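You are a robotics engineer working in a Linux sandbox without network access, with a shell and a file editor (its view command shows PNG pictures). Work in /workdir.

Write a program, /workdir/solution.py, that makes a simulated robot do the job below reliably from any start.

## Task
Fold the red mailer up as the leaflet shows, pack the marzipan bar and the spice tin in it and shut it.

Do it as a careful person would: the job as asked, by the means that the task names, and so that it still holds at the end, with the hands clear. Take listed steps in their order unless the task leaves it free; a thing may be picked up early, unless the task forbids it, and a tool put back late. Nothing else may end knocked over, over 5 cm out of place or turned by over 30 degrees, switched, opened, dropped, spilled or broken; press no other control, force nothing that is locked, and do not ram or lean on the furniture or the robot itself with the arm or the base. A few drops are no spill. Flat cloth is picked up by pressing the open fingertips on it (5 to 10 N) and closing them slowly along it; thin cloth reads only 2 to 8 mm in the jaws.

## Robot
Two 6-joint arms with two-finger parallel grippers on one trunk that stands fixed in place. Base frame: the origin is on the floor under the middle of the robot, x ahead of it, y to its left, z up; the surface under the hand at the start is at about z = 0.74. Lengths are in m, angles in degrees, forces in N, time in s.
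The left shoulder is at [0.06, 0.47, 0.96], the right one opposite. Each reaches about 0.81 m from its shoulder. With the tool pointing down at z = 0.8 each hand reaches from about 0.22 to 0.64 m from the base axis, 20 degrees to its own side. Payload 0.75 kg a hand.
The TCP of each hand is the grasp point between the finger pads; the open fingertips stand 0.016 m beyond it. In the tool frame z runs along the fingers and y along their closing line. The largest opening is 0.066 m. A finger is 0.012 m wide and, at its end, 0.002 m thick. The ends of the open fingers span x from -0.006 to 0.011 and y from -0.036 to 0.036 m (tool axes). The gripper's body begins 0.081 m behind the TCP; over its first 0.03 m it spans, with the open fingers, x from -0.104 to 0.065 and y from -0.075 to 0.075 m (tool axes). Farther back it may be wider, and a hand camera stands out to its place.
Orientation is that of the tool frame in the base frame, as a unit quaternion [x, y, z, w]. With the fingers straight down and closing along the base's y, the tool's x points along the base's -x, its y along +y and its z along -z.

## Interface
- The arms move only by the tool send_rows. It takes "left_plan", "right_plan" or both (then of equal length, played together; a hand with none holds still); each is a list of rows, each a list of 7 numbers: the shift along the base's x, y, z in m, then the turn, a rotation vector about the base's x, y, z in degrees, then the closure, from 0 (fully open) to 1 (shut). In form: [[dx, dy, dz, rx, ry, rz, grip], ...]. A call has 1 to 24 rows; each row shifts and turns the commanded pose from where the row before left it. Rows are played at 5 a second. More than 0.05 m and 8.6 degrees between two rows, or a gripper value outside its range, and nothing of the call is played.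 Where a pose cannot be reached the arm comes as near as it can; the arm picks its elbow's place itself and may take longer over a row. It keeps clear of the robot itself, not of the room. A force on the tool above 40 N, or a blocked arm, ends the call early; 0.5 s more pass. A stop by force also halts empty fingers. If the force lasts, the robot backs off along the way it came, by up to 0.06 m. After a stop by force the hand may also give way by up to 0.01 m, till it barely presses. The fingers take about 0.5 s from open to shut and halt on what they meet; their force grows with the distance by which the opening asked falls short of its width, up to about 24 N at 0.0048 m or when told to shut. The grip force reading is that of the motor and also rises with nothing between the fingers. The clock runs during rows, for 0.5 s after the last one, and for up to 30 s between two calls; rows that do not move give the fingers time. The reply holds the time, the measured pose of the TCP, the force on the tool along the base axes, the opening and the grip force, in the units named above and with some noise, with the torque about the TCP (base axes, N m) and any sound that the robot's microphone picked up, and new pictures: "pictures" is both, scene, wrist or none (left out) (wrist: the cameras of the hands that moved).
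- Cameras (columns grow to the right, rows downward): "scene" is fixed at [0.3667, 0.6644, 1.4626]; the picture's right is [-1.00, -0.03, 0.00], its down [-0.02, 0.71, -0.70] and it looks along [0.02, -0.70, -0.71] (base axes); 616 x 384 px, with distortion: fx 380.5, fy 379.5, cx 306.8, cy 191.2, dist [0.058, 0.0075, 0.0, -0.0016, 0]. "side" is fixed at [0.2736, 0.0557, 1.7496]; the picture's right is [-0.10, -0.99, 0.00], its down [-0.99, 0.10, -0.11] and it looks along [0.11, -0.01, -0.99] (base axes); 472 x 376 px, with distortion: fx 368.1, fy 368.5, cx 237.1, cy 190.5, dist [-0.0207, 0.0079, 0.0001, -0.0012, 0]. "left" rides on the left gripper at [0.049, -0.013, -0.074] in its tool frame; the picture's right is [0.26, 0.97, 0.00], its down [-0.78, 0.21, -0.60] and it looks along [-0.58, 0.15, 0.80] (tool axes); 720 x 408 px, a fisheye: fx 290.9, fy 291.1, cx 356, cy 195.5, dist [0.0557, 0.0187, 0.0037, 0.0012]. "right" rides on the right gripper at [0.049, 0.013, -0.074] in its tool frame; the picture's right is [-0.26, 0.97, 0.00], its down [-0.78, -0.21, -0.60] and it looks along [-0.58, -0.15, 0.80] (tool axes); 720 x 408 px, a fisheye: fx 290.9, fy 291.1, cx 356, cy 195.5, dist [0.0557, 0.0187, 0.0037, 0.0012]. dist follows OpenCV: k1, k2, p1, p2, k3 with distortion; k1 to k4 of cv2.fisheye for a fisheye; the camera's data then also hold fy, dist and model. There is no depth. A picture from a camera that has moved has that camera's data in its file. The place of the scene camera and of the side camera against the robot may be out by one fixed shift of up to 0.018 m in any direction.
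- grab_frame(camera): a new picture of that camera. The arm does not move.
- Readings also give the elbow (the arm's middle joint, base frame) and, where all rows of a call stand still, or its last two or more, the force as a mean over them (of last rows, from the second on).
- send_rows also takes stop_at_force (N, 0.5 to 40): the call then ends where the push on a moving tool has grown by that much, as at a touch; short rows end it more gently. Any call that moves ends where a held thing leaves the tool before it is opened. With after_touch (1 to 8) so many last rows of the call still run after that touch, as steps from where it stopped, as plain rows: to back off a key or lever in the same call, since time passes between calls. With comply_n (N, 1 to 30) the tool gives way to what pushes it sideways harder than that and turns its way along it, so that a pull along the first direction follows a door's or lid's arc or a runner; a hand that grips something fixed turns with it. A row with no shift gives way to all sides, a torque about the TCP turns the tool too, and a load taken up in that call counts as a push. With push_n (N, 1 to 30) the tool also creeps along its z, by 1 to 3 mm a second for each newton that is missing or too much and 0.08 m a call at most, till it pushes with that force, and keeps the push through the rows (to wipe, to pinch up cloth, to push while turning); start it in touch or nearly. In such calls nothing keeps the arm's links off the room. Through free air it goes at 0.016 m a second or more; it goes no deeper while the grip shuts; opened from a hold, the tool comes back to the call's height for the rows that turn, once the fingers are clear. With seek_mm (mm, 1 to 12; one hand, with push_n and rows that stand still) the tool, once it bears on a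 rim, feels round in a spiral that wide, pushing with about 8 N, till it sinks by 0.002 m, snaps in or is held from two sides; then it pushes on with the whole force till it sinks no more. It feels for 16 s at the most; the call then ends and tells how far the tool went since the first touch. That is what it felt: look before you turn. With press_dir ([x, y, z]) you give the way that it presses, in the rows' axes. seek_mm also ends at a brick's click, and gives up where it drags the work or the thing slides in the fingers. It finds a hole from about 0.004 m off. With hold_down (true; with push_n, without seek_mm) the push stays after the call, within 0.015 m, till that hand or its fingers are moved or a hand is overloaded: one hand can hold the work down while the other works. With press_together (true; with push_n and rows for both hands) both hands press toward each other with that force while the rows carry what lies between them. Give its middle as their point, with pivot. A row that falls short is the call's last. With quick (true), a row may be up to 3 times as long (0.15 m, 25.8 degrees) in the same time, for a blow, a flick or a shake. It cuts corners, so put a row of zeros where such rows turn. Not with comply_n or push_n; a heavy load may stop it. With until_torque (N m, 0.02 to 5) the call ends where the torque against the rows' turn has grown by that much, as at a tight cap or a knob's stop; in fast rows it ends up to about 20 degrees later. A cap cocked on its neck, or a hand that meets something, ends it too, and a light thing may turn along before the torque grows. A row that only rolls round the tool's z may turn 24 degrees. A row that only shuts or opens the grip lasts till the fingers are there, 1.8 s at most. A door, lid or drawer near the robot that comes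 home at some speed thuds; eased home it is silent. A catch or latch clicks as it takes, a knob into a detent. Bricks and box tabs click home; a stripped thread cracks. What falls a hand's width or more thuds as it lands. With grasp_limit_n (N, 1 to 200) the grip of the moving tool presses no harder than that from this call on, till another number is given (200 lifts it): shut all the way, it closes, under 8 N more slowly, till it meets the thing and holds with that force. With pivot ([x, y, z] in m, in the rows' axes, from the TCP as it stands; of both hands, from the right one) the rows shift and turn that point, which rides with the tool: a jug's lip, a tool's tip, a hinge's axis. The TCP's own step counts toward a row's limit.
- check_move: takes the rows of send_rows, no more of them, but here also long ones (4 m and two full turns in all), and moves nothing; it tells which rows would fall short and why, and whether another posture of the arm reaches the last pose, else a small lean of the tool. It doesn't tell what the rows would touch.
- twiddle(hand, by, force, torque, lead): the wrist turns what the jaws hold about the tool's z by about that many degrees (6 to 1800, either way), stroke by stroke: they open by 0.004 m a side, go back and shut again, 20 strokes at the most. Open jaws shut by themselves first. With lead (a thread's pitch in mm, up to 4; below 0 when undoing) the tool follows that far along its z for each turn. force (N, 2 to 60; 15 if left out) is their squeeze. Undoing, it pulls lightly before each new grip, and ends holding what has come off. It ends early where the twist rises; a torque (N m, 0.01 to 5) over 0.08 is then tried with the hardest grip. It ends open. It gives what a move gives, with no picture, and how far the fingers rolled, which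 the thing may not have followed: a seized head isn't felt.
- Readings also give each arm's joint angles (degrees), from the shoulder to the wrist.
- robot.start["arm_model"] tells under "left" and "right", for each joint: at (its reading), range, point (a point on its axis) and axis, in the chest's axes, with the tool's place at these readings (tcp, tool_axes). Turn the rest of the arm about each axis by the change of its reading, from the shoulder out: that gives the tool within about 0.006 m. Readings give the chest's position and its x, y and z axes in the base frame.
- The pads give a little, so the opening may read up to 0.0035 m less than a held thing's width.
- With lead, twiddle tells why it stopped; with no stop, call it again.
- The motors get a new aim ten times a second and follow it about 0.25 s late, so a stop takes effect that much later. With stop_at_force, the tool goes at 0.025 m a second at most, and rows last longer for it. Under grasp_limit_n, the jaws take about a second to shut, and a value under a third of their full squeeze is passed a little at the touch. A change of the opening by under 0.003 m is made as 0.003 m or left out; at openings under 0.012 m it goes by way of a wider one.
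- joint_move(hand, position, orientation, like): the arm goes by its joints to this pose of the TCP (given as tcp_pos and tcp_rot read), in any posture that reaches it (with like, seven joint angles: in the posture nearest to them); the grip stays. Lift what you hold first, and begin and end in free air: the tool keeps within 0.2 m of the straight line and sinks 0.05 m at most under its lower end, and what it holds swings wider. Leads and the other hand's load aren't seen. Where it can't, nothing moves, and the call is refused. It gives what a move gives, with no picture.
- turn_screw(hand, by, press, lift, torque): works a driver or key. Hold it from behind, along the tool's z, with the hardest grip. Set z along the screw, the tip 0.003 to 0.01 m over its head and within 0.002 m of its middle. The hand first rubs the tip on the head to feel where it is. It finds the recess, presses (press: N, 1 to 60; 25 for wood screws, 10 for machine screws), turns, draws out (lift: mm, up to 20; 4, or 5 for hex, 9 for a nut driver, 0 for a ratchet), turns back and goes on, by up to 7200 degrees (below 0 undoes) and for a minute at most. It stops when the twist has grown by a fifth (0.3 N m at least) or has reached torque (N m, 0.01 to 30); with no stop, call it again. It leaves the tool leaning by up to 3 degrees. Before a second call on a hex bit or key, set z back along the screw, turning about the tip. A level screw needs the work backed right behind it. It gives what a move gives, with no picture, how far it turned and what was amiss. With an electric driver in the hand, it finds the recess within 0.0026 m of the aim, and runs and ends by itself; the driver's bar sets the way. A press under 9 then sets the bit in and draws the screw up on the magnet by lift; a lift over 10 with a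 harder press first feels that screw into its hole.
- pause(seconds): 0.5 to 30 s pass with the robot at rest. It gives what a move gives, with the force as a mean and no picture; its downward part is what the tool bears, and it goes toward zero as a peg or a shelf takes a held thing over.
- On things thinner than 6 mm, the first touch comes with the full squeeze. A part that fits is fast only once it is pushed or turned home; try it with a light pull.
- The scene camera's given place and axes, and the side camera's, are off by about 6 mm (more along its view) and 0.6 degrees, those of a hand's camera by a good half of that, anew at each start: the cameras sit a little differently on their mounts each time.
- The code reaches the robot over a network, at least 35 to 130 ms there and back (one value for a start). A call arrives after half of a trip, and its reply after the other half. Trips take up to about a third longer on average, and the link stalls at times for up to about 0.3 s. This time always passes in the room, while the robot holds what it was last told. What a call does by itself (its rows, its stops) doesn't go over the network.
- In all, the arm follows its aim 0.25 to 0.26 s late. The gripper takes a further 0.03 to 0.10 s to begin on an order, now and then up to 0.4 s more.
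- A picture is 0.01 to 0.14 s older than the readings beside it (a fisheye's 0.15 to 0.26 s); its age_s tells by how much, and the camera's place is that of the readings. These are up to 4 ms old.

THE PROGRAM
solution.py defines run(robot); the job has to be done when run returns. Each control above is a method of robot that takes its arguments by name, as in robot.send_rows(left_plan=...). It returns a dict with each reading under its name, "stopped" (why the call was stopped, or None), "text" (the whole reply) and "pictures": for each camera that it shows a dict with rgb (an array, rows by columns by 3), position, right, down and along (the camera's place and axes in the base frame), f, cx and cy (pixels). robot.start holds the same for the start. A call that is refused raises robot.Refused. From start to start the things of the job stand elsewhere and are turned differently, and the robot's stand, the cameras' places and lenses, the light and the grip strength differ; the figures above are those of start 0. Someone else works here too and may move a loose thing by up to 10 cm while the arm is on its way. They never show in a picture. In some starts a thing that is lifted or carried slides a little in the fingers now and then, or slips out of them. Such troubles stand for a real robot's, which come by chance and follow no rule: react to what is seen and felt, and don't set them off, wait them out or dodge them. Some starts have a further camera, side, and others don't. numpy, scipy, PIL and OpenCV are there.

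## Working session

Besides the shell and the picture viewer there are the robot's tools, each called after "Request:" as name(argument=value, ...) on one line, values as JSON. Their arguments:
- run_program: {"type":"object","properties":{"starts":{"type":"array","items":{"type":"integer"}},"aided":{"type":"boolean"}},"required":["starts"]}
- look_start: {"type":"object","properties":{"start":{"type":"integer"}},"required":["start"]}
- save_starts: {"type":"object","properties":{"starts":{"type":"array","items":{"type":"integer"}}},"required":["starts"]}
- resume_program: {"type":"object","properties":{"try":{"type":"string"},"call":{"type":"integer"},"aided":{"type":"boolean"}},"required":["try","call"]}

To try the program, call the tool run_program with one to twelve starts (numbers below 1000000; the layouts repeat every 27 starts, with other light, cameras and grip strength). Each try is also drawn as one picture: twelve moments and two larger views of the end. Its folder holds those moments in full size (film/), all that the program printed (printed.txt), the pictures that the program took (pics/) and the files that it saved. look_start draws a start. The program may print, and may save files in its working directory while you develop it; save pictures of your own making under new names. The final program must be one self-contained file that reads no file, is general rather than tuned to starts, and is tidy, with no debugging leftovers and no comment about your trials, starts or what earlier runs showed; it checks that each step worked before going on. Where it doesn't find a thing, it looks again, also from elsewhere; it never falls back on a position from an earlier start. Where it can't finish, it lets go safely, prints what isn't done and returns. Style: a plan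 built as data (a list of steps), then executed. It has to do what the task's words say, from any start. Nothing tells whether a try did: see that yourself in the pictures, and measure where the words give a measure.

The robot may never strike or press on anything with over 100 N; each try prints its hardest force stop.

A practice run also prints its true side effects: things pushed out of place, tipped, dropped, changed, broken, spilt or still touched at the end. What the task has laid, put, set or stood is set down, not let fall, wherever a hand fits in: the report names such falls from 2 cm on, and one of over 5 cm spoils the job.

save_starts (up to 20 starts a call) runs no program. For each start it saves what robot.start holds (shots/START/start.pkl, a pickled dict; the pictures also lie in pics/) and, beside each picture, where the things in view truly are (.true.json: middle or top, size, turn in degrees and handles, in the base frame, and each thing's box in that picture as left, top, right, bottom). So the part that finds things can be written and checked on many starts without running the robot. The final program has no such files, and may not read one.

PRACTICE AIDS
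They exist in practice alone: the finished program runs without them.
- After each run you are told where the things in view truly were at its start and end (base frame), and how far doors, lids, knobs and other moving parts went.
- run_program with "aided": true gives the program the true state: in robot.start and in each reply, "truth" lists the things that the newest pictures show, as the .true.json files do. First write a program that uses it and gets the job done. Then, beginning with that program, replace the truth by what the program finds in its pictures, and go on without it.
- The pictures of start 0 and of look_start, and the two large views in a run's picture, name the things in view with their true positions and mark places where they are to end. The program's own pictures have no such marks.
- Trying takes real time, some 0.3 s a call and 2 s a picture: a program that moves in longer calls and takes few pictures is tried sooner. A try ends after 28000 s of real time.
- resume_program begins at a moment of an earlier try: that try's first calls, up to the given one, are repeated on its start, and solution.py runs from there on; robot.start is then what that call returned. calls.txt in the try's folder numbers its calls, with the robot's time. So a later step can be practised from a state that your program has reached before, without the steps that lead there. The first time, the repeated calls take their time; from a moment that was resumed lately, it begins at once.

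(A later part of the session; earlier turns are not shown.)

```bash
cd /workdir; cat src/a_geom.py src/b_card.py src/d_rig.py src/e_work.py
```

```text
import cv2
import numpy as np
from scipy.ndimage import map_coordinates
from scipy.optimize import least_squares
from scipy.spatial.transform import Rotation

# Lengths are in mm and angles in degrees; a pose is a 4 x 4 matrix.
HANDS = ('left', 'right')
TABLE = 740.0
X, Y, Z = np.eye(3)
RAD = np.pi / 180


def sin(a):
    return np.sin(np.radians(a))


def cos(a):
    return np.cos(np.radians(a))


def unit(v):
    v = np.asarray(v, float)
    return v / (np.linalg.norm(v, axis=-1, keepdims=True) + 1e-12)


def shift(v):
    pose = np.eye(4)
    pose[:3, 3] = v
    return pose


def spin(vector, about=(0, 0, 0)):
    """The turn by a rotation vector about a point."""
    pose = np.eye(4)
    pose[:3, :3] = cv2.Rodrigues(np.asarray(vector, float) * RAD)[0]
    pose[:3, 3] = about - pose[:3, :3] @ np.asarray(about, float)
    return pose


def rotation_vector(matrix):
    return Rotation.from_matrix(matrix[:3, :3]).as_rotvec(degrees=True)


def apply(pose, points):
    return np.asarray(points, float) @ pose[:3, :3].T + pose[:3, 3]


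def inverse(pose):
    result = np.eye(4)
    result[:3, :3] = pose[:3, :3].T
    result[:3, 3] = -pose[:3, :3].T @ pose[:3, 3]
    return result


def blend(a, b, share):
    pose = spin(rotation_vector(b @ inverse(a)) * share) @ a
    pose[:3, 3] = a[:3, 3] + (b[:3, 3] - a[:3, 3]) * share
    return pose


# ---------------------------------------------------------------- arms

SHOULDER = {'left': np.array([60.0, 470, 960]), 'right': np.array([60.0, -470, 960])}
UPPER_ARM, FOREARM, WRIST = 305.9, 300.0, 199.7


def forward(hand, q, longer=(0, 0)):
    """The tool's pose at joint angles q, the joints' axes and points on them."""
    waist = spin(Z * q[0])
    upper = waist @ spin(Y * (q[1] - 90))
    fore = upper @ spin(Y * q[2])
    rolled = fore @ spin(X * q[3])
    bent = rolled @ spin(Y * q[4])
    elbow = SHOULDER[hand] + upper[:3, 0] * (UPPER_ARM + longer[0])
    wrist = elbow + fore[:3, 0] * (FOREARM + longer[1])
    pose = bent @ spin(X * q[5]) @ spin(Y * 90)
    pose[:3, 3] = wrist + bent[:3, 0] * WRIST
    axes = np.array([Z, waist[:3, 1], waist[:3, 1], fore[:3, 0], rolled[:3, 1], bent[:3, 0]])
    return pose, axes, np.array([SHOULDER[hand], SHOULDER[hand], elbow, wrist, wrist, wrist])


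def backward(hand, pose, longer=(0, 0)):
    """The joint angles that put the tool at this pose."""
    a, b = UPPER_ARM + longer[0], FOREARM + longer[1]
    w = pose[:3, 3] - WRIST * pose[:3, 2] - SHOULDER[hand]
    d = min(np.linalg.norm(w), a + b - 0.1)
    waist = np.arctan2(w[1], w[0]) / RAD
    rise = (np.arctan2(w[2], np.hypot(w[0], w[1])) + np.arccos((a * a + d * d - b * b) / (2 * a * d))) / RAD
    elbow = 180 - np.arccos((a * a + b * b - d * d) / (2 * a * b)) / RAD
    local = inverse(spin(Z * waist) @ spin(Y * (elbow - rise))) @ pose
    bend = np.arccos(np.clip(local[0, 2], -1, 1)) / RAD
    roll = np.arctan2(local[1, 2], -local[2, 2]) / RAD
    local = inverse(spin(X * roll) @ spin(Y * bend)) @ local
    return np.array([waist, 90 - rise, elbow, roll, bend, np.arctan2(local[2, 1], local[1, 1]) / RAD])


def read_pose(reply, hand):
    pose = shift(np.array(reply[hand + '_tcp_pos']) * 1000)
    pose[:3, :3] = Rotation.from_quat(reply[hand + '_tcp_rot']).as_matrix()
    return pose


# ---------------------------------------------------------------- cameras

def camera_pose(picture):
    pose = shift(np.array(picture['position']) * 1000)
    pose[:3, :3] = Rotation.from_matrix(np.c_[picture['right'], picture['down'], picture['along']]).as_matrix()
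    return pose


def to_pixels(picture, points):
    """Where points, given in a fisheye camera's own axes, lie in its picture."""
    k = picture['dist']
    r = np.hypot(points[..., 0], points[..., 1]) + 1e-9
    t = np.arctan2(r, points[..., 2])
    s = t * (1 + t**2 * (k[0] + t**2 * (k[1] + t**2 * (k[2] + t**2 * k[3])))) / r
    return points[..., :2] * s[..., None] * [picture['f'], picture['fy']] + [picture['cx'], picture['cy']]


def to_rays(picture, pixels):
    k = picture['dist']
    p = (np.asarray(pixels, float) - [picture['cx'], picture['cy']]) / [picture['f'], picture['fy']]
    t = r = np.linalg.norm(p, axis=-1, keepdims=True) + 1e-9
    for _ in range(10):
        t = r / (1 + t**2 * (k[0] + t**2 * (k[1] + t**2 * (k[2] + t**2 * k[3]))))
    return np.concatenate([p / r * np.sin(t), np.cos(t)], -1)


def sample(image, pixels):
    return map_coordinates(image, [pixels[..., 1], pixels[..., 0]], order=1, mode='nearest')


# ---------------------------------------------------------------- the mailer's blank
# Its own axes: x from the floor's middle toward the lid, y to the left, z up from the table.

CARD = 2.8


def mirrored(half):
    return half + [(x, -y) for x, y in half[::-1]]


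def describe_blank():
    """For each panel: its parent, its crease (a point, and the axis it folds up about) and its outline."""
    panels = {
        'floor': (None, None, None, mirrored([(-56.5, 98.3), (56.5, 98.3)])),
        'front': ('floor', (-56.5, 0), Y, mirrored([(-119.1, 94.5), (-56.5, 94.5)])),
        'back': ('floor', (56.5, 0), -Y, mirrored([(56.5, 94.5), (119.7, 94.5)])),
        'lid': ('back', (119.7, 0), -Y, mirrored([(119.7, 87.5), (229, 87.5)])),
        'tuck': ('lid', (229, 0), -Y,
                 mirrored([(229, 80), (268, 80), (275.3, 78.3), (281.2, 73.5), (284.6, 67), (285.6, 60)])),
    }
    ear = [(61, 95), (117.7, 95), (115.8, 121.2), (102.4, 145.6), (64.5, 145.6), (61, 142)]
    wing = [(122.7, 87), (129.8, 103.9), (144.8, 121.5), (171, 139.2), (204.7, 139.2), (222.5, 87)]
    for side, s in zip(HANDS, (1, -1)):
        for name, parent, crease, outline in (
                ('front ear', 'front', 95, [(-x, y) for x, y in ear]),
                ('back ear', 'back', 95, ear),
                ('outer', 'floor', 98.3, [(-58.2, 98.3), (58.2, 98.3), (58.2, 161.3), (-58.2, 161.3)]),
                ('top', side + ' outer', 161.3, [(-54.2, 161.3), (54.2, 161.3), (54, 168), (-54, 168)]),
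                ('inner', side + ' top', 168, [(-54, 168), (54, 168), (51.1, 228.1), (-51.1, 228.1)]),
                ('wing', 'lid', 87, wing)):
            panels[f'{side} {name}'] = (parent, (0, s * crease), s * X, [(x, s * y) for x, y in outline])
    return panels


class Panel:
    def __init__(self, name, parent, crease, axis, outline):
        self.name, self.parent, self.axis = name, parent, axis
        self.crease = crease and np.array([*crease, CARD / 2])
        corners = np.array(outline, float)
        sides = np.roll(corners, -1, 0) - corners
        normals = unit(sides[:, ::-1] * [1, -1])
        normals *= np.sign(((corners - corners.mean(0)) * normals).sum(1))[:, None]
        self.corners = corners
        self.normals = np.vstack([np.c_[normals, 0 * normals[:, 0]], Z, -Z])
        self.limits = np.r_[(corners * normals).sum(1), CARD, 0]
        rim = []
        for corner, side, normal in zip(corners, sides, self.normals):
            count = int(np.linalg.norm(side) / 4)
            rim += [[*(corner + side * (i + 0.5) / count), 0, *normal] for i in range(count)]
        rim = np.array(rim)
        plain = {'front': (rim[:, 0] > -100) | (abs(rim[:, 1]) > 12)}.get(name, rim[:, 0] < np.inf)
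        if name.endswith('inner'):
            plain = (abs(rim[:, 1]) < 228) | (abs(abs(rim[:, 0]) - 30) > 12)
        self.rim, self.outward = rim[plain, :3], rim[plain, 3:]

    def entry(self, origin, rays):
        """How far along each ray it enters the panel, or infinity; all in the flat blank's axes."""
        rate = rays @ self.normals.T
        reach = (self.limits - self.normals @ origin) / np.where(abs(rate) < 1e-9, 1e-9, rate)
        enters = np.where(rate < -1e-9, reach, 0).max(1)
        leaves = np.where(rate < -1e-9, np.inf, reach).min(1)
        return np.where(enters < leaves, enters, np.inf)


PANELS = {name: Panel(name, *data) for name, data in describe_blank().items()}
CREASES = list(PANELS)[1:]


def fold_up(angles):
    """The pose of each panel, in the mailer's axes, at these crease angles."""
    poses = {'floor': np.eye(4)}
    for name in CREASES:
        panel = PANELS[name]
        poses[name] = poses[panel.parent] @ spin(panel.axis * angles.get(name, 0), panel.crease)
    return poses


# ---------------------------------------------------------------- moving

FULL_OPENING = 66.0
STIFFNESS = np.array([1.3, 4.3, 3.8, 1.1, 1.0, 0.15])  # N m a degree
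SHOULDER_END = 80.8
MIRROR = np.diag([1.0, -1, 1, 1])


class Trouble(Exception):
    """A step cannot go on as planned."""


class Aim:
    """A true pose of the tool, with the opening of its fingers and the force that it is to press with."""

    def __init__(self, pose, opening, force=(0, 0, 0)):
        self.pose, self.opening, self.force = pose, opening, np.array(force, float)


def other(hand):
    return HANDS[1 - HANDS.index(hand)]


def heading(azimuth, dip):
    return np.array([cos(dip) * cos(azimuth), cos(dip) * sin(azimuth), -sin(dip)])


def tool_at(point, along, camera_side=-X, part=TIP):
    """The tool's pose with this part of it at a point, its fingers along one direction and its camera toward another."""
    along = unit(along)
    across = unit(np.cross(along, camera_side))
    pose = np.eye(4)
    pose[:3, :3] = np.c_[np.cross(across, along), across, along]
    pose[:3, 3] = point - pose[:3, :3] @ part
    return pose


def friction_band(hand, q):
    """For waist, shoulder and elbow: by how much each sags under the arm's weight, and trails a moving command."""
    pose, axes, points = forward(hand, q)
    reach = np.linalg.norm((np.vstack([points[2:4], apply(pose, -110 * Z)]) - points[0])[:, :2], axis=1) / 100
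    shoulder, elbow = reach @ [0.86, 0.36, 0.88], reach @ [-1.24, 0.36, 0.88]
    return np.array([0, 0.01 * shoulder, 0.21 * elbow]), np.array([0.13, 0.22 + 0.08 * shoulder, 0.44])


def tip_rates(hand, q):
    """How the fingertips move for a degree of each joint."""
    pose, axes, points = forward(hand, q)
    return np.cross(axes, apply(pose, TIP) - points).T * RAD


class Rig:
    """Moves the arms along true poses, making up for the joints' friction and give."""

    def __init__(self, robot):
        self.robot, self.estimate, self.holder = robot, None, None
        self.bias = {hand: np.zeros(3) for hand in HANDS}
        self.sent, self.trend, self.goal, self.force, self.load = {}, {}, {}, {}, {}
        self.take(robot.start)
        self.opening = dict(self.width)
        self.start_anew(HANDS)

    def take(self, reply):
        self.reply = reply
        self.q = {hand: backward(hand, read_pose(reply, hand)) for hand in HANDS}
        self.width = {hand: reply[hand + '_gripper_width'] * 1000 for hand in HANDS}

    def start_anew(self, hands):
        """Takes the present place of these hands as the commanded one."""
        for hand in hands:
            self.sent[hand], self.goal[hand] = read_pose(self.reply, hand), self.q[hand]
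            self.trend[hand], self.force[hand], self.load[hand] = np.zeros((3, 3))

    def tool(self, hand):
        return self.estimate.tool(hand, self.q[hand])

    def aimed(self, hand):
        return Aim(self.estimate.tool(hand, self.goal[hand]), self.opening[hand], self.force[hand])

    def miss(self, hand):
        """How far the fingertips are from their aim."""
        return apply(self.tool(hand), TIP) - apply(self.aimed(hand).pose, TIP)

    def joint_miss(self, hand):
        return np.linalg.solve(tip_rates(hand, self.goal[hand])[:, :3], self.miss(hand))

    def rows(self, hand, stations):
        """Rows that lead the joints through these stations, each with readings, opening and force."""
        rows, place = [], self.goal[hand][:3] + self.joint_miss(hand) * (not self.force[hand].any())
        for q, opening, force in stations:
            moving = abs(q[:3] - place) > 0.04
            self.trend[hand][moving] = np.sign(q[:3] - place)[moving]
            place[moving] = q[:3][moving]
            sag, trail = friction_band(hand, q)
            command = q + (force + self.load[hand]) @ tip_rates(hand, q) / RAD / 1000 / STIFFNESS
            command[:3] += self.trend[hand] * trail - sag + self.bias[hand]
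            command[1] = min(command[1], SHOULDER_END)
            pose = forward(hand, command)[0]
            rows.append([*(pose[:3, 3] - self.sent[hand][:3, 3]) / 1000,
                         *rotation_vector(pose @ inverse(self.sent[hand])), 1 - opening / FULL_OPENING])
            self.sent[hand], self.goal[hand], self.opening[hand], self.force[hand] = pose, q, opening, force
        return np.array(rows)

    def send(self, stations, **options):
        """Plays the stations; a holder stays where it presses and bears the other hand's sideways push."""
        holder = self.holder
        if holder and holder not in stations:
            stations[holder] = [(self.goal[holder], self.opening[holder],
                                 self.force[holder] * Z - (force + self.load[other(holder)]) * [1, 1, 0])
                                for _, _, force in stations[other(holder)]]
        count = max(map(len, stations.values()))
        rows = {hand: self.rows(hand, own + own[-1:] * (count - len(own))) for hand, own in stations.items()}
        parts = np.ceil(np.max([np.linalg.norm(own[:, span], axis=1) / most + 1e-9 for own in rows.values()
                                for span, most in ((slice(3), 0.048), (slice(3, 6), 8.3))], 0)).astype(int)
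        for own in rows.values():
            own[:, :6] /= parts[:, None]
            own[:, 6] = np.clip(own[:, 6], 0, 1)
        rows = {hand: np.repeat(own, parts, 0).tolist() for hand, own in rows.items()}
        for first in range(0, parts.sum(), 24):
            plans = {hand + '_plan': own[first:first + 24] for hand, own in rows.items()}
            self.take(self.robot.send_rows(**plans, **options))
            if self.reply['stopped']:
                self.start_anew(HANDS)
                self.holder = None
                raise Trouble(f"a move was stopped ({self.reply['stopped']})")

    def stations(self, paths, pace):
        """The stations that lead each hand's fingertips straight from aim to aim, by so many mm a row."""
        count = max(map(len, paths.values()))
        paths = {hand: [self.aimed(hand), *own, *own[-1:] * (count - len(own))] for hand, own in paths.items()}
        stations = {hand: [] for hand in paths}
        for leg in range(count):
            ends = {hand: [aim.pose @ shift(TIP) for aim in own[leg:leg + 2]] for hand, own in paths.items()}
            steps = max(max(np.linalg.norm((b - a)[:3, 3]) / pace, np.linalg.norm(rotation_vector(b @ inverse(a)))
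                            / min(pace, 6)) for a, b in ends.values())
            for share in np.linspace(0, 1, int(steps) + 2)[1:]:
                for hand, own in paths.items():
                    a, b = own[leg:leg + 2]
                    stations[hand].append((self.estimate.joints(hand, blend(*ends[hand], share) @ shift(-TIP)),
                                           a.opening + (b.opening - a.opening) * share,
                                           a.force + (b.force - a.force) * share))
        return stations

    def follow(self, paths, pace=6.0, **options):
        """Moves softly: a hand gives way to what it meets."""
        for hand in paths:
            self.force[hand], self.load[hand] = self.force[hand] + self.load[hand], np.zeros(3)
        self.send(self.stations(paths, pace), **options)

    def drive(self, paths, limit, pace=5.0, rows=3):
        """Moves firmly: every few rows each hand takes up, with up to so many N, the load that holds it back."""
        stations = self.stations(paths, pace)
        for first in range(0, max(map(len, stations.values())), rows):
            self.send({hand: own[first:first + rows] for hand, own in stations.items()})
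            for hand in paths:
                rates, pressing = tip_rates(hand, self.goal[hand]), unit(self.force[hand])
                across = np.eye(3) - np.outer(pressing, pressing)
                give = rates / STIFFNESS @ rates.T / RAD / 1000
                load = self.load[hand] - 0.8 * across @ np.linalg.solve(give, across @ self.miss(hand))
                self.load[hand] = load * min(1, limit / (np.linalg.norm(load) + 1e-9))

    def swing(self, aims):
        """Takes each hand to its aim by its joints, through free air."""
        goals = {hand: self.estimate.joints(hand, aim.pose) for hand, aim in aims.items()}
        steps = max((abs(goals[hand] - self.q[hand]) / [3.5, 3.5, 4.5, 9, 7, 10]).max() for hand in aims)
        shares = np.linspace(0, 1, int(steps) + 3)[1:]
        shares = (shares + (1 - cos(shares * 180)) / 2) / 2
        self.load.update({hand: np.zeros(3) for hand in aims})
        self.send({hand: [(self.q[hand] + (goals[hand] - self.q[hand]) * share, aim.opening, np.zeros(3))
                          for share in shares] for hand, aim in aims.items()})
        self.learn(aims, 0.3)

    def learn(self, hands, gain):
        """Corrects the later commands by what these free hands have missed their aims by."""
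        for hand in hands:
            self.bias[hand] = np.clip(self.bias[hand] - gain * self.joint_miss(hand), -0.8, 0.8)

    def settle(self, hands, within=1.0):
        """Corrects free hands till their fingertips are where they were aimed."""
        for _ in range(3):
            off = [hand for hand in hands if np.linalg.norm(self.miss(hand)) > within]
            if not off:
                return
            self.learn(off, 0.7)
            self.send({hand: [(self.goal[hand], self.opening[hand], np.zeros(3))] * 2 for hand in off})

    def look(self, hand):
        picture = self.robot.grab_frame(camera=hand)['pictures'][hand]
        return View(hand, picture, self.q[hand], self.width[hand])


# ---------------------------------------------------------------- working on the mailer
# Poses and forces are written for the left hand, in the mailer's axes; the right hand takes their mirror image.

LOWER = np.array([4.0, FULL_OPENING / 2, 16])


def stance(point, azimuth, dip, roll=-90, below=0):
    """The tool's pose by its fingers' heading; at roll 0 its camera is underneath, at -90 to its right.

    The point lies so far from the fingertips' middle toward the lower finger."""
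    along = heading(azimuth, dip)
    camera_side = apply(spin(along * roll), heading(azimuth, dip + 90))
    return tool_at(point, along, camera_side, TIP - Y * below * np.sign(roll))


def aim_in(frame, hand, pose, opening=0, force=(0, 0, 0)):
    if hand == 'right':
        pose, force = MIRROR @ pose @ MIRROR, MIRROR[:3, :3] @ force
    return Aim(frame @ pose, opening, frame[:3, :3] @ force)


def moved(aim, by, force=(0, 0, 0)):
    return Aim(shift(by) @ aim.pose, aim.opening, force)


def resting(x, y, azimuth, dip, roll=-45, height=CARD):
    """The pose of the shut fingers standing on a level face."""
    pose = stance([x, y, height], azimuth, dip, roll)
    return shift(Z * (height - apply(pose, FINGER_END[1:3])[:, 2].min())) @ pose
```

```bash
cd /workdir; cat src/c_track.py; cat dev/dbg.py; cat dev/x4.py; cat tools/mk.sh tools/lg.sh tools/st.py tools/s.py tools/dry.py
```

```text
# ---------------------------------------------------------------- seeing

FINGER_END = np.array([[10.62, 8.85, 4], [9.27, 0.08, 16], [-1.12, 0, 16], [-5.3, 1.11, 4]])
TIP = np.array([4.0, 0, 16])


class View:
    """A hand camera's picture, with the arm's joint readings and a coarse sorting of its colours."""

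    def __init__(self, hand, picture, q, opening):
        self.hand, self.picture, self.q, self.opening = hand, picture, q, opening
        rgb = cv2.GaussianBlur(picture['rgb'].astype(np.float32), (0, 0), 0.8)
        r, g, b = rgb.transpose(2, 0, 1)
        total = r + g + b + 30
        self.rgb, self.warmth = rgb, r - (g + b) / 2
        self.red = ((r - np.maximum(g, b)) / total > 0.13).astype(np.float32)
        self.table = (((b - r) / total > 0.04) & (total > 110)).astype(np.float32)

    def inside(self, pixels):
        height, width = self.red.shape
        off_centre = np.linalg.norm(pixels - [self.picture['cx'], self.picture['cy']], axis=-1)
        return (off_centre < 340) & (pixels > 4).all(-1) & (pixels < [width - 5, height - 5]).all(-1)


def find_mount(view, mount):
    """How the camera sits shifted on its mount, from the outline of the open fingertips; and how well that fits."""
    points, ahead, finger = [], [], []
    for side in (-1, 1):
        corners = (FINGER_END + Y * view.opening / 2) * [1, side, 1]
        for a, b in zip(corners[:-1], corners[1:]):
            for share in np.linspace(0.12, 0.88, 9):
                points.append(a + share * (b - a))
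                ahead.append(a + (share + 0.01) * (b - a))
                finger.append(side)
    points, ahead, finger = np.array(points), np.array(ahead), np.array(finger)

    def pixels(move, where=points):
        return to_pixels(view.picture, apply(inverse(mount), where - move))

    start = pixels(0)
    normals = unit((pixels(0, ahead) - start)[:, ::-1] * [1, -1])
    for side in (-1, 1):
        own = finger == side
        normals[own] *= np.sign(((start[own] - start[own].mean(0)) * normals[own]).sum())
    light = np.log(view.rgb.max(2) + 10)
    steps = np.arange(-12, 12.1, 0.8)
    moves = np.stack(np.meshgrid(steps, steps, steps[::2]), -1).reshape(-1, 3) @ mount[:3, :3].T
    tried = start[::2] + np.einsum('jpi,tj->tpi', np.array([pixels(e) - start for e in np.eye(3)])[:, ::2], moves)
    contrast = sample(light, tried + 2.5 * normals[::2]) - sample(light, tried - 2.5 * normals[::2])
    move = moves[np.clip(contrast, -0.1, 0.35).mean(1).argmax()]
    for reach in (4, 2.5):
        along = np.linspace(-reach, reach, 17)
        start = pixels(move)
        rise = np.diff(np.exp(sample(light, start[:, None] + along[:, None] * normals[:, None])), axis=1)
        weight = np.clip(rise, 0, None)**3 + 1e-9
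        seen = start + normals * (weight @ (along[1:] + along[:-1]) / 2 / weight.sum(1))[:, None]
        fit = least_squares(lambda m: ((pixels(m) - seen) * normals).sum(1), move, loss='cauchy', f_scale=0.5)
        move = fit.x
    return move, (abs(fit.fun) < 0.7).mean()


def twists(axes, points):
    """Per degree, the twists of turns about these axes through these points."""
    return np.c_[axes, np.cross(points, axes)] * RAD


def slides(directions):
    return np.c_[0 * directions, directions]


class Estimate:
    """What is known of the arms' true geometry, the mailer's place and its creases, with the uncertainty of it."""

    # Per arm: joint offsets, the base's shift and tilt, link lengths, the camera's turn and shift, its lens, edge bias.
    ARM = np.r_[[1.4] * 6, [3.0] * 3, [0.7] * 3, [2.0] * 2, [0.35] * 3, [0.4] * 3, 0.7, 0.5]
    BOX = 2 * len(ARM)
    FOLD = BOX + 6

    def __init__(self, mounts):
        self.mounts = mounts
        self.mean = np.zeros(self.FOLD + len(CREASES))
        self.mean[self.BOX + 2] = TABLE
        self.cov = np.diag(np.r_[self.ARM, self.ARM, 15, 15, 0.05, 0.02, 0.02, 5, [0.1] * len(CREASES)]**2)

    def arm(self, hand):
        start = HANDS.index(hand) * len(self.ARM)
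        return slice(start, start + len(self.ARM))

    def stand(self, hand):
        own = self.mean[self.arm(hand)]
        return shift(own[6:9]) @ spin(own[9:12], SHOULDER[hand])

    def tool(self, hand, q):
        """Where the tool truly is at these joint readings."""
        own = self.mean[self.arm(hand)]
        return self.stand(hand) @ forward(hand, q + own[:6], own[12:14])[0]

    def joints(self, hand, pose):
        """The joint readings at which the tool truly is at this pose."""
        own = self.mean[self.arm(hand)]
        return backward(hand, inverse(self.stand(hand)) @ pose, own[12:14]) - own[:6]

    def camera(self, view):
        own = self.mean[self.arm(view.hand)]
        return self.tool(view.hand, view.q) @ shift(own[17:20]) @ spin(own[14:17], TIP) @ self.mounts[view.hand]

    @property
    def box(self):
        place = self.mean[self.BOX:self.FOLD]
        return shift(place[:3]) @ spin([*place[3:5], 0]) @ spin(Z * place[5])

    @property
    def angles(self):
        return dict(zip(CREASES, self.mean[self.FOLD:]))

    def forget(self, index, spread, value=None):
        self.cov[index, :] = self.cov[:, index] = 0
        self.cov[index, index] = spread**2
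        if value is not None:
            self.mean[index] = value

    def expect(self, crease, angle, spread):
        self.forget(self.FOLD + CREASES.index(crease), spread, angle)

    def loosen(self, distance, turn):
        """The mailer may have slid by about this much."""
        for index, spread in ((0, distance), (1, distance), (5, turn)):
            self.cov[self.BOX + index, self.BOX + index] += spread**2

    def camera_twists(self, view):
        own, stand = self.mean[self.arm(view.hand)], self.stand(view.hand)
        pose, axes, points = forward(view.hand, view.q + own[:6], own[12:14])
        pose, axes, points = stand @ pose, axes @ stand[:3, :3].T, apply(stand, points)
        return np.vstack([twists(axes, points), slides(np.eye(3)), twists(np.eye(3), points[0]),
                          slides(unit(np.diff(points[1:4], axis=0))),
                          twists(pose[:3, :3].T, apply(pose, TIP)), slides(pose[:3, :3].T)])

    def outline(self, view, eye):
        """The points of the mailer's edges that stand against the background, with their normals in the picture."""
        poses = {name: self.box @ pose for name, pose in fold_up(self.angles).items()}
        points, along, outward, owner = [], [], [], []
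        for name, panel in PANELS.items():
            for height, face in ((0, -Z), (CARD, Z)):
                points.append(apply(poses[name], panel.rim + Z * height))
                along.append(np.cross(panel.outward, Z) @ poses[name][:3, :3].T)
                outward.append((panel.outward + face) @ poses[name][:3, :3].T)
                owner += [name] * len(panel.rim)
        points, along, outward, owner = np.vstack(points), np.vstack(along), np.vstack(outward), np.array(owner)
        pixels = self.pixels(view, eye, points)
        normals = unit((self.pixels(view, eye, points + along) - pixels)[:, ::-1] * [1, -1])
        normals *= np.sign(((self.pixels(view, eye, points + outward) - pixels) * normals).sum(1))[:, None]
        keep = np.flatnonzero(view.inside(pixels))
        centre, scale = self.lens(view)
        for beyond in (0.3, 3, 6):
            rays = to_rays(view.picture, (pixels + beyond * normals - centre)[keep] / scale + centre) @ eye[:3, :3].T
            free = np.ones(len(keep), bool)
            for name, panel in PANELS.items():
                back = inverse(poses[name])
                free &= np.isinf(panel.entry(apply(back, eye[:3, 3]), rays @ back[:3, :3].T))
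            keep = keep[free]
        return points[keep], pixels[keep], normals[keep], owner[keep], poses

    def lens(self, view):
        return np.array([view.picture['cx'], view.picture['cy']]), 1 + self.mean[self.arm(view.hand)][20] / 100

    def pixels(self, view, eye, points):
        centre, scale = self.lens(view)
        return (to_pixels(view.picture, apply(inverse(eye), points)) - centre) * scale + centre

    def compare(self, view, eye, reach):
        """How far the seen outline lies from the expected one, and how that changes with the estimate and the eye."""
        points, pixels, normals, owner, poses = self.outline(view, eye)
        steps = np.arange(-reach - 4, reach + 4.1)
        line = pixels[:, None] + steps[:, None] * normals[:, None]
        red, table = sample(view.red, line) > 0.5, (sample(view.table, line) > 0.5) & view.inside(line)
        border = red[:, 1:-7] & red[:, 3:-5] & ~red[:, 4:-4] & table[:, 7:-1] & table[:, 8:]
        best = np.where(border, abs(steps[4:-4] - 0.5), np.inf).argmin(1)
        found = border.any(1)
        near = steps[4:-4][best, None] - 0.5 + np.linspace(-3, 3, 13)
        drop = -np.diff(sample(view.warmth, pixels[:, None] + near[..., None] * normals[:, None]), axis=1)
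        weight = np.clip(drop, 0, None)**2 + 1e-6
        gap = (weight * (near[:, 1:] + near[:, :-1]) / 2).sum(1) / weight.sum(1)
        points, pixels, normals, owner, gap = (a[found] for a in (points, pixels, normals, owner, gap))
        slope = np.stack([((self.pixels(view, eye, points + e * 0.1) - pixels) * normals).sum(1) * 10
                          for e in np.eye(3)], 1)
        wrench = np.c_[np.cross(points, slope), slope]
        rates = np.zeros((len(points), len(self.mean)))
        rates[:, self.arm(view.hand)] = np.c_[-wrench @ self.camera_twists(view).T,
                                              ((pixels - self.lens(view)[0]) * normals).sum(1) / 100, gap * 0 + 1]
        rates[:, self.BOX:self.FOLD] = wrench @ np.vstack([slides(np.eye(3)), twists(np.eye(3), self.box[:3, 3])]).T
        for name in set(owner):
            crease = name
            while crease != 'floor':
                panel, pose = PANELS[crease], poses[crease]
                twist = twists(pose[None, :3, :3] @ panel.axis, apply(pose, panel.crease))[0]
                rates[owner == name, self.FOLD + CREASES.index(crease)] = wrench[owner == name] @ twist
                crease = panel.parent
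        wobble = -wrench @ np.vstack([slides(np.eye(3)), twists(np.eye(3), eye[:3, 3])]).T
        return gap - self.mean[self.arm(view.hand)][21], rates, wobble, pixels, normals, owner

    def update(self, views, reaches=(30, 20, 12, 8, 5, 4, 3), wobble=(0.3, 0.12)):
        """Fits the estimate to these pictures; returns the outline points that each bears out."""
        size = len(self.mean)
        prior = np.r_[self.mean, np.zeros(6 * len(views))]
        state = prior.copy()
        certainty = np.diag(np.r_[np.zeros(size), np.tile(np.repeat(wobble, 3), len(views))**-2.0])
        certainty[:size, :size] = np.linalg.inv(self.cov)
        for reach in reaches:
            normal, pull, borne = certainty.copy(), certainty @ (prior - state), []
            for i, view in enumerate(views):
                own, eye = np.r_[size + 6 * i:size + 6 * i + 6], self.camera(view)
                eye = shift(state[own[:3]]) @ spin(state[own[3:]], eye[:3, 3]) @ eye
                gap, rates, wobbles, pixels, normals, owner = self.compare(view, eye, reach)
                rates, columns = np.c_[rates, wobbles], np.r_[:size, own]
                weight = 1 / (1 + (gap / (reach / 3))**2)**2 / (1.5 + reach / 3)**2
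                normal[np.ix_(columns, columns)] += rates.T @ (rates * weight[:, None])
                pull[columns] += rates.T @ (gap * weight)
                borne.append((pixels, normals, gap, owner))
            state += np.linalg.solve(normal, pull)
            self.mean = state[:size].copy()
        self.cov = np.linalg.inv(normal)[:size, :size]
        self.wobbles = state[size:].reshape(-1, 6)
        return borne

# ======================= development only
import pickle, builtins, base64, zlib, time
np.set_printoptions(precision=1, suppress=True, linewidth=200, formatter={'float': lambda v: '%.1f' % v, 'int': str})
_log = open('log.txt','w')
def log(*a): builtins.print(*a, file=_log, flush=True)
SHORT = {'front wall':'F','back wall':'B','lid':'lid','tuck flap':'tuck'}
for _a in ('left','right'):
    for _b,_c in (('front ear','fe'),('back ear','be'),('outer wall','o'),('wall top','t'),('inner wall','i'),('lid wing','w')): SHORT[_a+' '+_b]=_a[0].upper()+_c
LONG = {v: k.replace('front wall','front').replace('back wall','back').replace(' flap','').replace('outer wall','outer').replace('inner wall','inner').replace('wall top','top').replace('lid wing','wing') for k, v in SHORT.items()}
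def things(r):
    T = r.get('truth') or []
    return T['things'] if isinstance(T, dict) else T
def ang(r): return {SHORT[t['name'][11:]]:t['now'] for t in things(r) if 'now' in t}
def tr(r, keys=None):
    m = [t for t in things(r) if t['name']=='red mailer']; a = ang(r)
    m = '(%.0f,%.0f,%.0f y%.0f t%s)' % (*np.array(m[0]['centre'])*1000, m[0]['yaw']+90, m[0]['tilt']) if m else ''
    return m+' '+' '.join('%s=%.1f' % (k, a[k]) for k in (keys or sorted(a)) if k in a and (keys or abs(a[k])>0.5))
class Spy:
    def __init__(s, robot): s.r = robot; s.start = robot.start; s.Refused = robot.Refused; s.n = 0; s.rig = None; s.hist = []
    def __getattr__(s, k):
        def f(**a):
            s.n += 1; r = getattr(s.r, k)(**a)
            for l in r.get('text','').split('\n'):
                if not l.startswith(('left_','right_','time_s','chest','left joints','right joints')) and k != 'grab_frame' and l: log('   TEXT', l[:200])
            if s.rig and 'left_tcp_pos' in r:
                s.hist.append((s.n, {h: (s.rig.sent[h], s.rig.goal[h], s.rig.force[h], s.rig.trend[h].copy(), s.rig.bias[h]) for h in HANDS}, {k: v for k, v in r.items() if k not in ('pictures','text')})); pickle.dump(s.hist, open('hist.pkl','wb'))
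            return r
        return f
def keep(rig, name):
    d = {k: v for k, v in vars(rig).items() if k not in ('robot','reply','estimate')}
    pickle.dump((d, vars(rig.estimate), rig.robot.n), open('state_%s.pkl' % name,'wb')); log('KEPT', name, 'call', rig.robot.n, 't', rig.reply['time_s'])
def restore(rig, blob):
    d, e, n = pickle.loads(zlib.decompress(base64.b64decode(blob)))
    vars(rig).update(d); rig.take(rig.robot.start); rig.estimate = Estimate(e['mounts']); vars(rig.estimate).update(e); rig.robot.n = n; rig.robot.rig = rig
def save_view(rig, v, tag):
    pickle.dump((v.hand, v.picture, v.q, v.opening, vars(rig.estimate), rig.reply.get('truth'), dict(rig.q), dict(rig.width)), open('view_%03d_%s.pkl' % (rig.robot.n, tag),'wb'))
def rep(rig, h, tag='', keys=None, part=TIP):
    B = inverse(rig.estimate.box)
    log(tag, h[0], 'tip', apply(B@rig.tool(h), part), 'miss', B[:3,:3]@rig.miss(h), 'F', np.round(rig.reply[h+'_ft_force']).astype(int), 'L', np.round(B[:3,:3]@rig.load[h]).astype(int), tr(rig.reply, keys))
def sided(h, pose): return pose if h == 'left' else MIRROR@pose@MIRROR
def calibrate(rig):
    rig.robot.rig = rig
    s = rig.robot.start
    mounts = {h: inverse(read_pose(s,h))@camera_pose(s['pictures'][h]) for h in HANDS}
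    E = rig.estimate = Estimate(mounts); V = []
    m = [t for t in things(s) if t['name']=='red mailer'][0]
    E.mean[E.BOX:E.BOX+2] = np.array(m['centre'][:2])*1000; E.mean[E.BOX+5] = m['yaw']+90
    for p, d, c in (((270,130,900),(-60,80),(-1,0,0)), ((300,170,830),(-90,35),(-1,0,0)), ((350,150,830),(-150,70),(-0.3,1,0)), ((350,130,830),(-10,70),(-1,-0.5,0))):
        rig.swing({h: Aim(sided(h, tool_at(p, heading(*d), c)), 66) for h in HANDS})
        log('miss', *[rig.miss(h) for h in HANDS])
        V += [rig.look(h) for h in HANDS]
    for h in HANDS:
        f = [find_mount(v, mounts[h]) for v in V if v.hand == h]; mounts[h] = shift(np.median([x[0] for x in f], 0))@mounts[h]
    res = E.update(V, reaches=(40,30,20,12,8,5,4,3,3))
    log([len(r[2]) for r in res], [round(float(np.median(abs(r[2]))),2) for r in res], E.mean[E.BOX:E.FOLD], tr(s))
    for v in V: save_view(rig, v, 'cal%d' % V.index(v))
    keep(rig, 'cal')
def folded(aim, **folds): aim.folds = {k.replace('_',' '): v for k, v in folds.items()}; return aim
def watch(rig, tag, hands=HANDS):
    E = rig.estimate; V = [rig.look(h) for h in hands]
    for v in V: save_view(rig, v, tag+v.hand[0])
    for k, v in ang(rig.reply).items(): E.expect(LONG[k], v, 1.5)
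    res = E.update(V); log('WATCH', tag, [len(r[2]) for r in res], E.mean[E.BOX:E.FOLD], {k: round(float(v)) for k, v in E.angles.items() if abs(v) > 2}, tr(rig.reply))
def shot(rig, *cams):
    for c in cams or ('scene',): rig.robot.grab_frame(camera=c)
def resumed(robot):
    rig = Rig(Spy(robot)); t = robot.start['time_s']; p = robot.start['left_tcp_pos']
    restore(rig, STATES[min(STATES, key=lambda k: abs(k[0]-t)+abs(k[1]-p[0])*100)]); return rig
def need(rig, key, lo, hi=999):
    a = ang(rig.reply).get(key)
    if a is not None and not lo <= a <= hi: raise SystemExit('ABORT %s=%s' % (key, a))
def run(robot, h='right', y=-18, az=-5, roll=90, SP=(28,77,-85,42.5,120)):
    rig = resumed(robot)
    E = rig.estimate; B = E.box; L = lambda *a: aim_in(B, h, *a); R = lambda *a: aim_in(B, other(h), *a)
    keys = ['F','Lfe']; part = lower(44)
    spot = R(resting(*SP))
    at = lambda b, r, dip, f=0, w=44: L(stance(on('front', -56.5-r, y, front=b), az, dip, roll, below=w/2), w, [f*0.45,0,-f*0.9])
    rig.swing({other(h): above(spot, 90), h: moved(at(50,52,52), [-20,0,40])}); hold(rig, other(h), spot, 14)
    for force, wait in ((6,0),(6,0),(6,10),(12,0),(12,0),(12,10)):
        rig.drive({h: [at(*k) for k in ((64,52,52),(95,52,52),(120,52,54),(140,54,56))]}, 8, pace=12, rows=5)
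        rig.drive({h: [at(141+force/3,55,58,force)]*3}, 6); a = tr(rig.reply, keys)[-22:]
        if wait: rig.take(rig.robot.pause(seconds=wait))
        b = tr(rig.reply, keys)[-22:]
        rig.follow({h: [at(*k) for k in ((140,52,56),(120,52,54),(95,52,52),(64,52,52))]}, pace=12); c = tr(rig.reply, keys)[-22:]
        rig.take(rig.robot.pause(seconds=2)); log(force, wait, a, '|', b, '|', c, '|', tr(rig.reply, keys)[-22:])
cd /workdir; cat src/[a-y]_*.py dev/dbg.py "$@" > solution.py; python3 -m py_compile solution.py
cd /workdir; date; n=$(ls runs | tail -1 | cut -c1-3); for d in runs/${n}_*; do echo == $d; grep -v '^miss' $d/log.txt | tail -${1:-200} | cut -c1-200; tail -5 $d/printed.txt | cut -c1-200; done
# usage: st.py RUN:name ... -> dev/st.py with STATES
import sys,pickle,zlib,base64,glob
out={}
for a in sys.argv[1:]:
    r,n=a.split(':')
    for d in glob.glob('/workdir/runs/'+r+'*'):
        try: raw=open(f'{d}/state_{n}.pkl','rb').read()
        except OSError: continue
        c=pickle.loads(raw)[2]; H=[h for h in pickle.load(open(d+'/hist.pkl','rb')) if h[0]<=c][-1][2]
        out[(H['time_s'],H['left_tcp_pos'][0])]=base64.b64encode(zlib.compress(raw)).decode(); print(d.split('/')[-1],'call',c,'t',H['time_s'])
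open('/workdir/dev/st.py','w').write('STATES = %r\n'%out)
exec(open('/workdir/tools/dry.py').read()); exec(open('/workdir/dev/steps.py').read()); tr=lambda *a:''; Dry.reply=None
W=dict(front=77,back=77); W['left wing']=12
EARS=dict(W,**{f'{s} {e} ear':92 for s in HANDS for e in ('front','back')})
RIGHT=dict(EARS,**{f'right {e}':90 for e in ('outer','top','inner','front ear','back ear')}); BOTH=dict(RIGHT,front=90,back=88,**{f'left {e}':90 for e in ('outer','top','inner','front ear','back ear')})
exec(sys.argv[1])
# dry run: dry(func, box, angles, start aims) checks every aim that func(rig) passes through
exec(open('/workdir/tools/check.py').read())
def log(*a): pass
need=rep=shot=keep=watch=lambda *a,**k: None
def folded(aim, **folds): aim.folds = {k.replace('_',' '): v for k, v in folds.items()}; return aim
class Dry(Rig):
    def __init__(s, box, angles, quiet):
        s.estimate=E=Estimate({}); E.mean[E.BOX:E.BOX+2]=box[:2]; E.mean[E.BOX+5]=box[2]; s.ang=dict(angles); s.at={}; s.ims=[]; s.n=0; s.quiet=quiet; s.load={h:np.zeros(3) for h in HANDS}; s.force=dict(s.load)
        for k,v in angles.items(): E.expect(k,v,1)
        s.width={h:0 for h in HANDS}; s.moments=[]; s.bad={}; s.tags={}
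    def aimed(s,h): return s.at[h]
    def tool(s,h): return s.at[h].pose
    def miss(s,h): return np.zeros(3)
    def settle(s,*a,**k): pass
    def learn(s,*a,**k): pass
    def swing(s,aims): s.follow({h:[a] for h,a in aims.items()},swing=True)
    def drive(s,paths,*a,**k): s.follow(paths)
    def follow(s,paths,*a,**kw):
        for i in range(max(map(len,paths.values()))):
            old={} if kw.get('swing') else dict(s.at)
            for h,p in paths.items(): s.at[h]=p[min(i,len(p)-1)]; s.ang.update(getattr(s.at[h],'folds',{})); s.width[h]=s.at[h].opening
            s.n+=1; s.moments.append((s.estimate.box,dict(s.ang),dict(s.at)))
            f={short(k):round(v) for h in paths for k,v in getattr(s.at[h],'folds',{}).items()}
            tag='%d%s'%(s.n,''.join('/%d'%v for v in f.values()))
            if not s.quiet: report(tag,*s.moments[-1])
            for k,v in gaps(*s.moments[-1]).items():
                if v<(-1 if k[1][:3]=='tip' and k[2]=='table' else -9 if k[1][:3]=='tip' else 0.3 if k[1][:3]=='fin' else 10 if k[2] in('platform','leaflet') else 5): s.bad.setdefault('%s:%s/%s'%(k[0],k[1][:4],short(k[2])),[]).append((s.n,v))
            for h,pose in [(h,blend(old.get(h,a).pose@shift(TIP),a.pose@shift(TIP),t)@shift(-TIP)) for h,a in s.at.items() for t in (.2,.4,.6,.8,1)]:
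                q=backward(h,pose); d=np.linalg.norm(pose[:3,3]-WRIST*pose[:3,2]-SHOULDER[h])
                for k,v,bad in (('reach',d,d>588),('bend',q[4],q[4]<15 or q[4]>118),('roll4',q[3],abs(q[3])>165),('roll6',q[5],abs(q[5])>165),('shoulder',q[1],q[1]>75)):
                    if bad: s.bad.setdefault(h[0]+':'+k,[]).append((s.n,v))
            s.tags[s.n]=tag
def dry(func,box=(335,0,0),angles={},quiet=True,show=(),az=150,el=30,cols=4,**kw):
    r=Dry(box,angles,quiet); func(r,**kw)
    for k,v in r.bad.items():
        rows=sorted({n for n,_ in v}); runs=[[rows[0]]]
        for n in rows[1:]:
            if n==runs[-1][-1]+1: runs[-1].append(n)
            else: runs.append([n])
        print(k,'%.0f..%.0f'%(min(x for _,x in v),max(x for _,x in v)),' '.join(r.tags[u[0]]+('-'+r.tags[u[-1]] if len(u)>1 else '') for u in runs))
    if show: sheet([render(*r.moments[i-1],az=az,el=el,tag=str(i)) for i in show],cols)
    return r
Dry.take=lambda *a:0
class _R: pause=staticmethod(lambda *a,**k:0)
Dry.robot=_R
```

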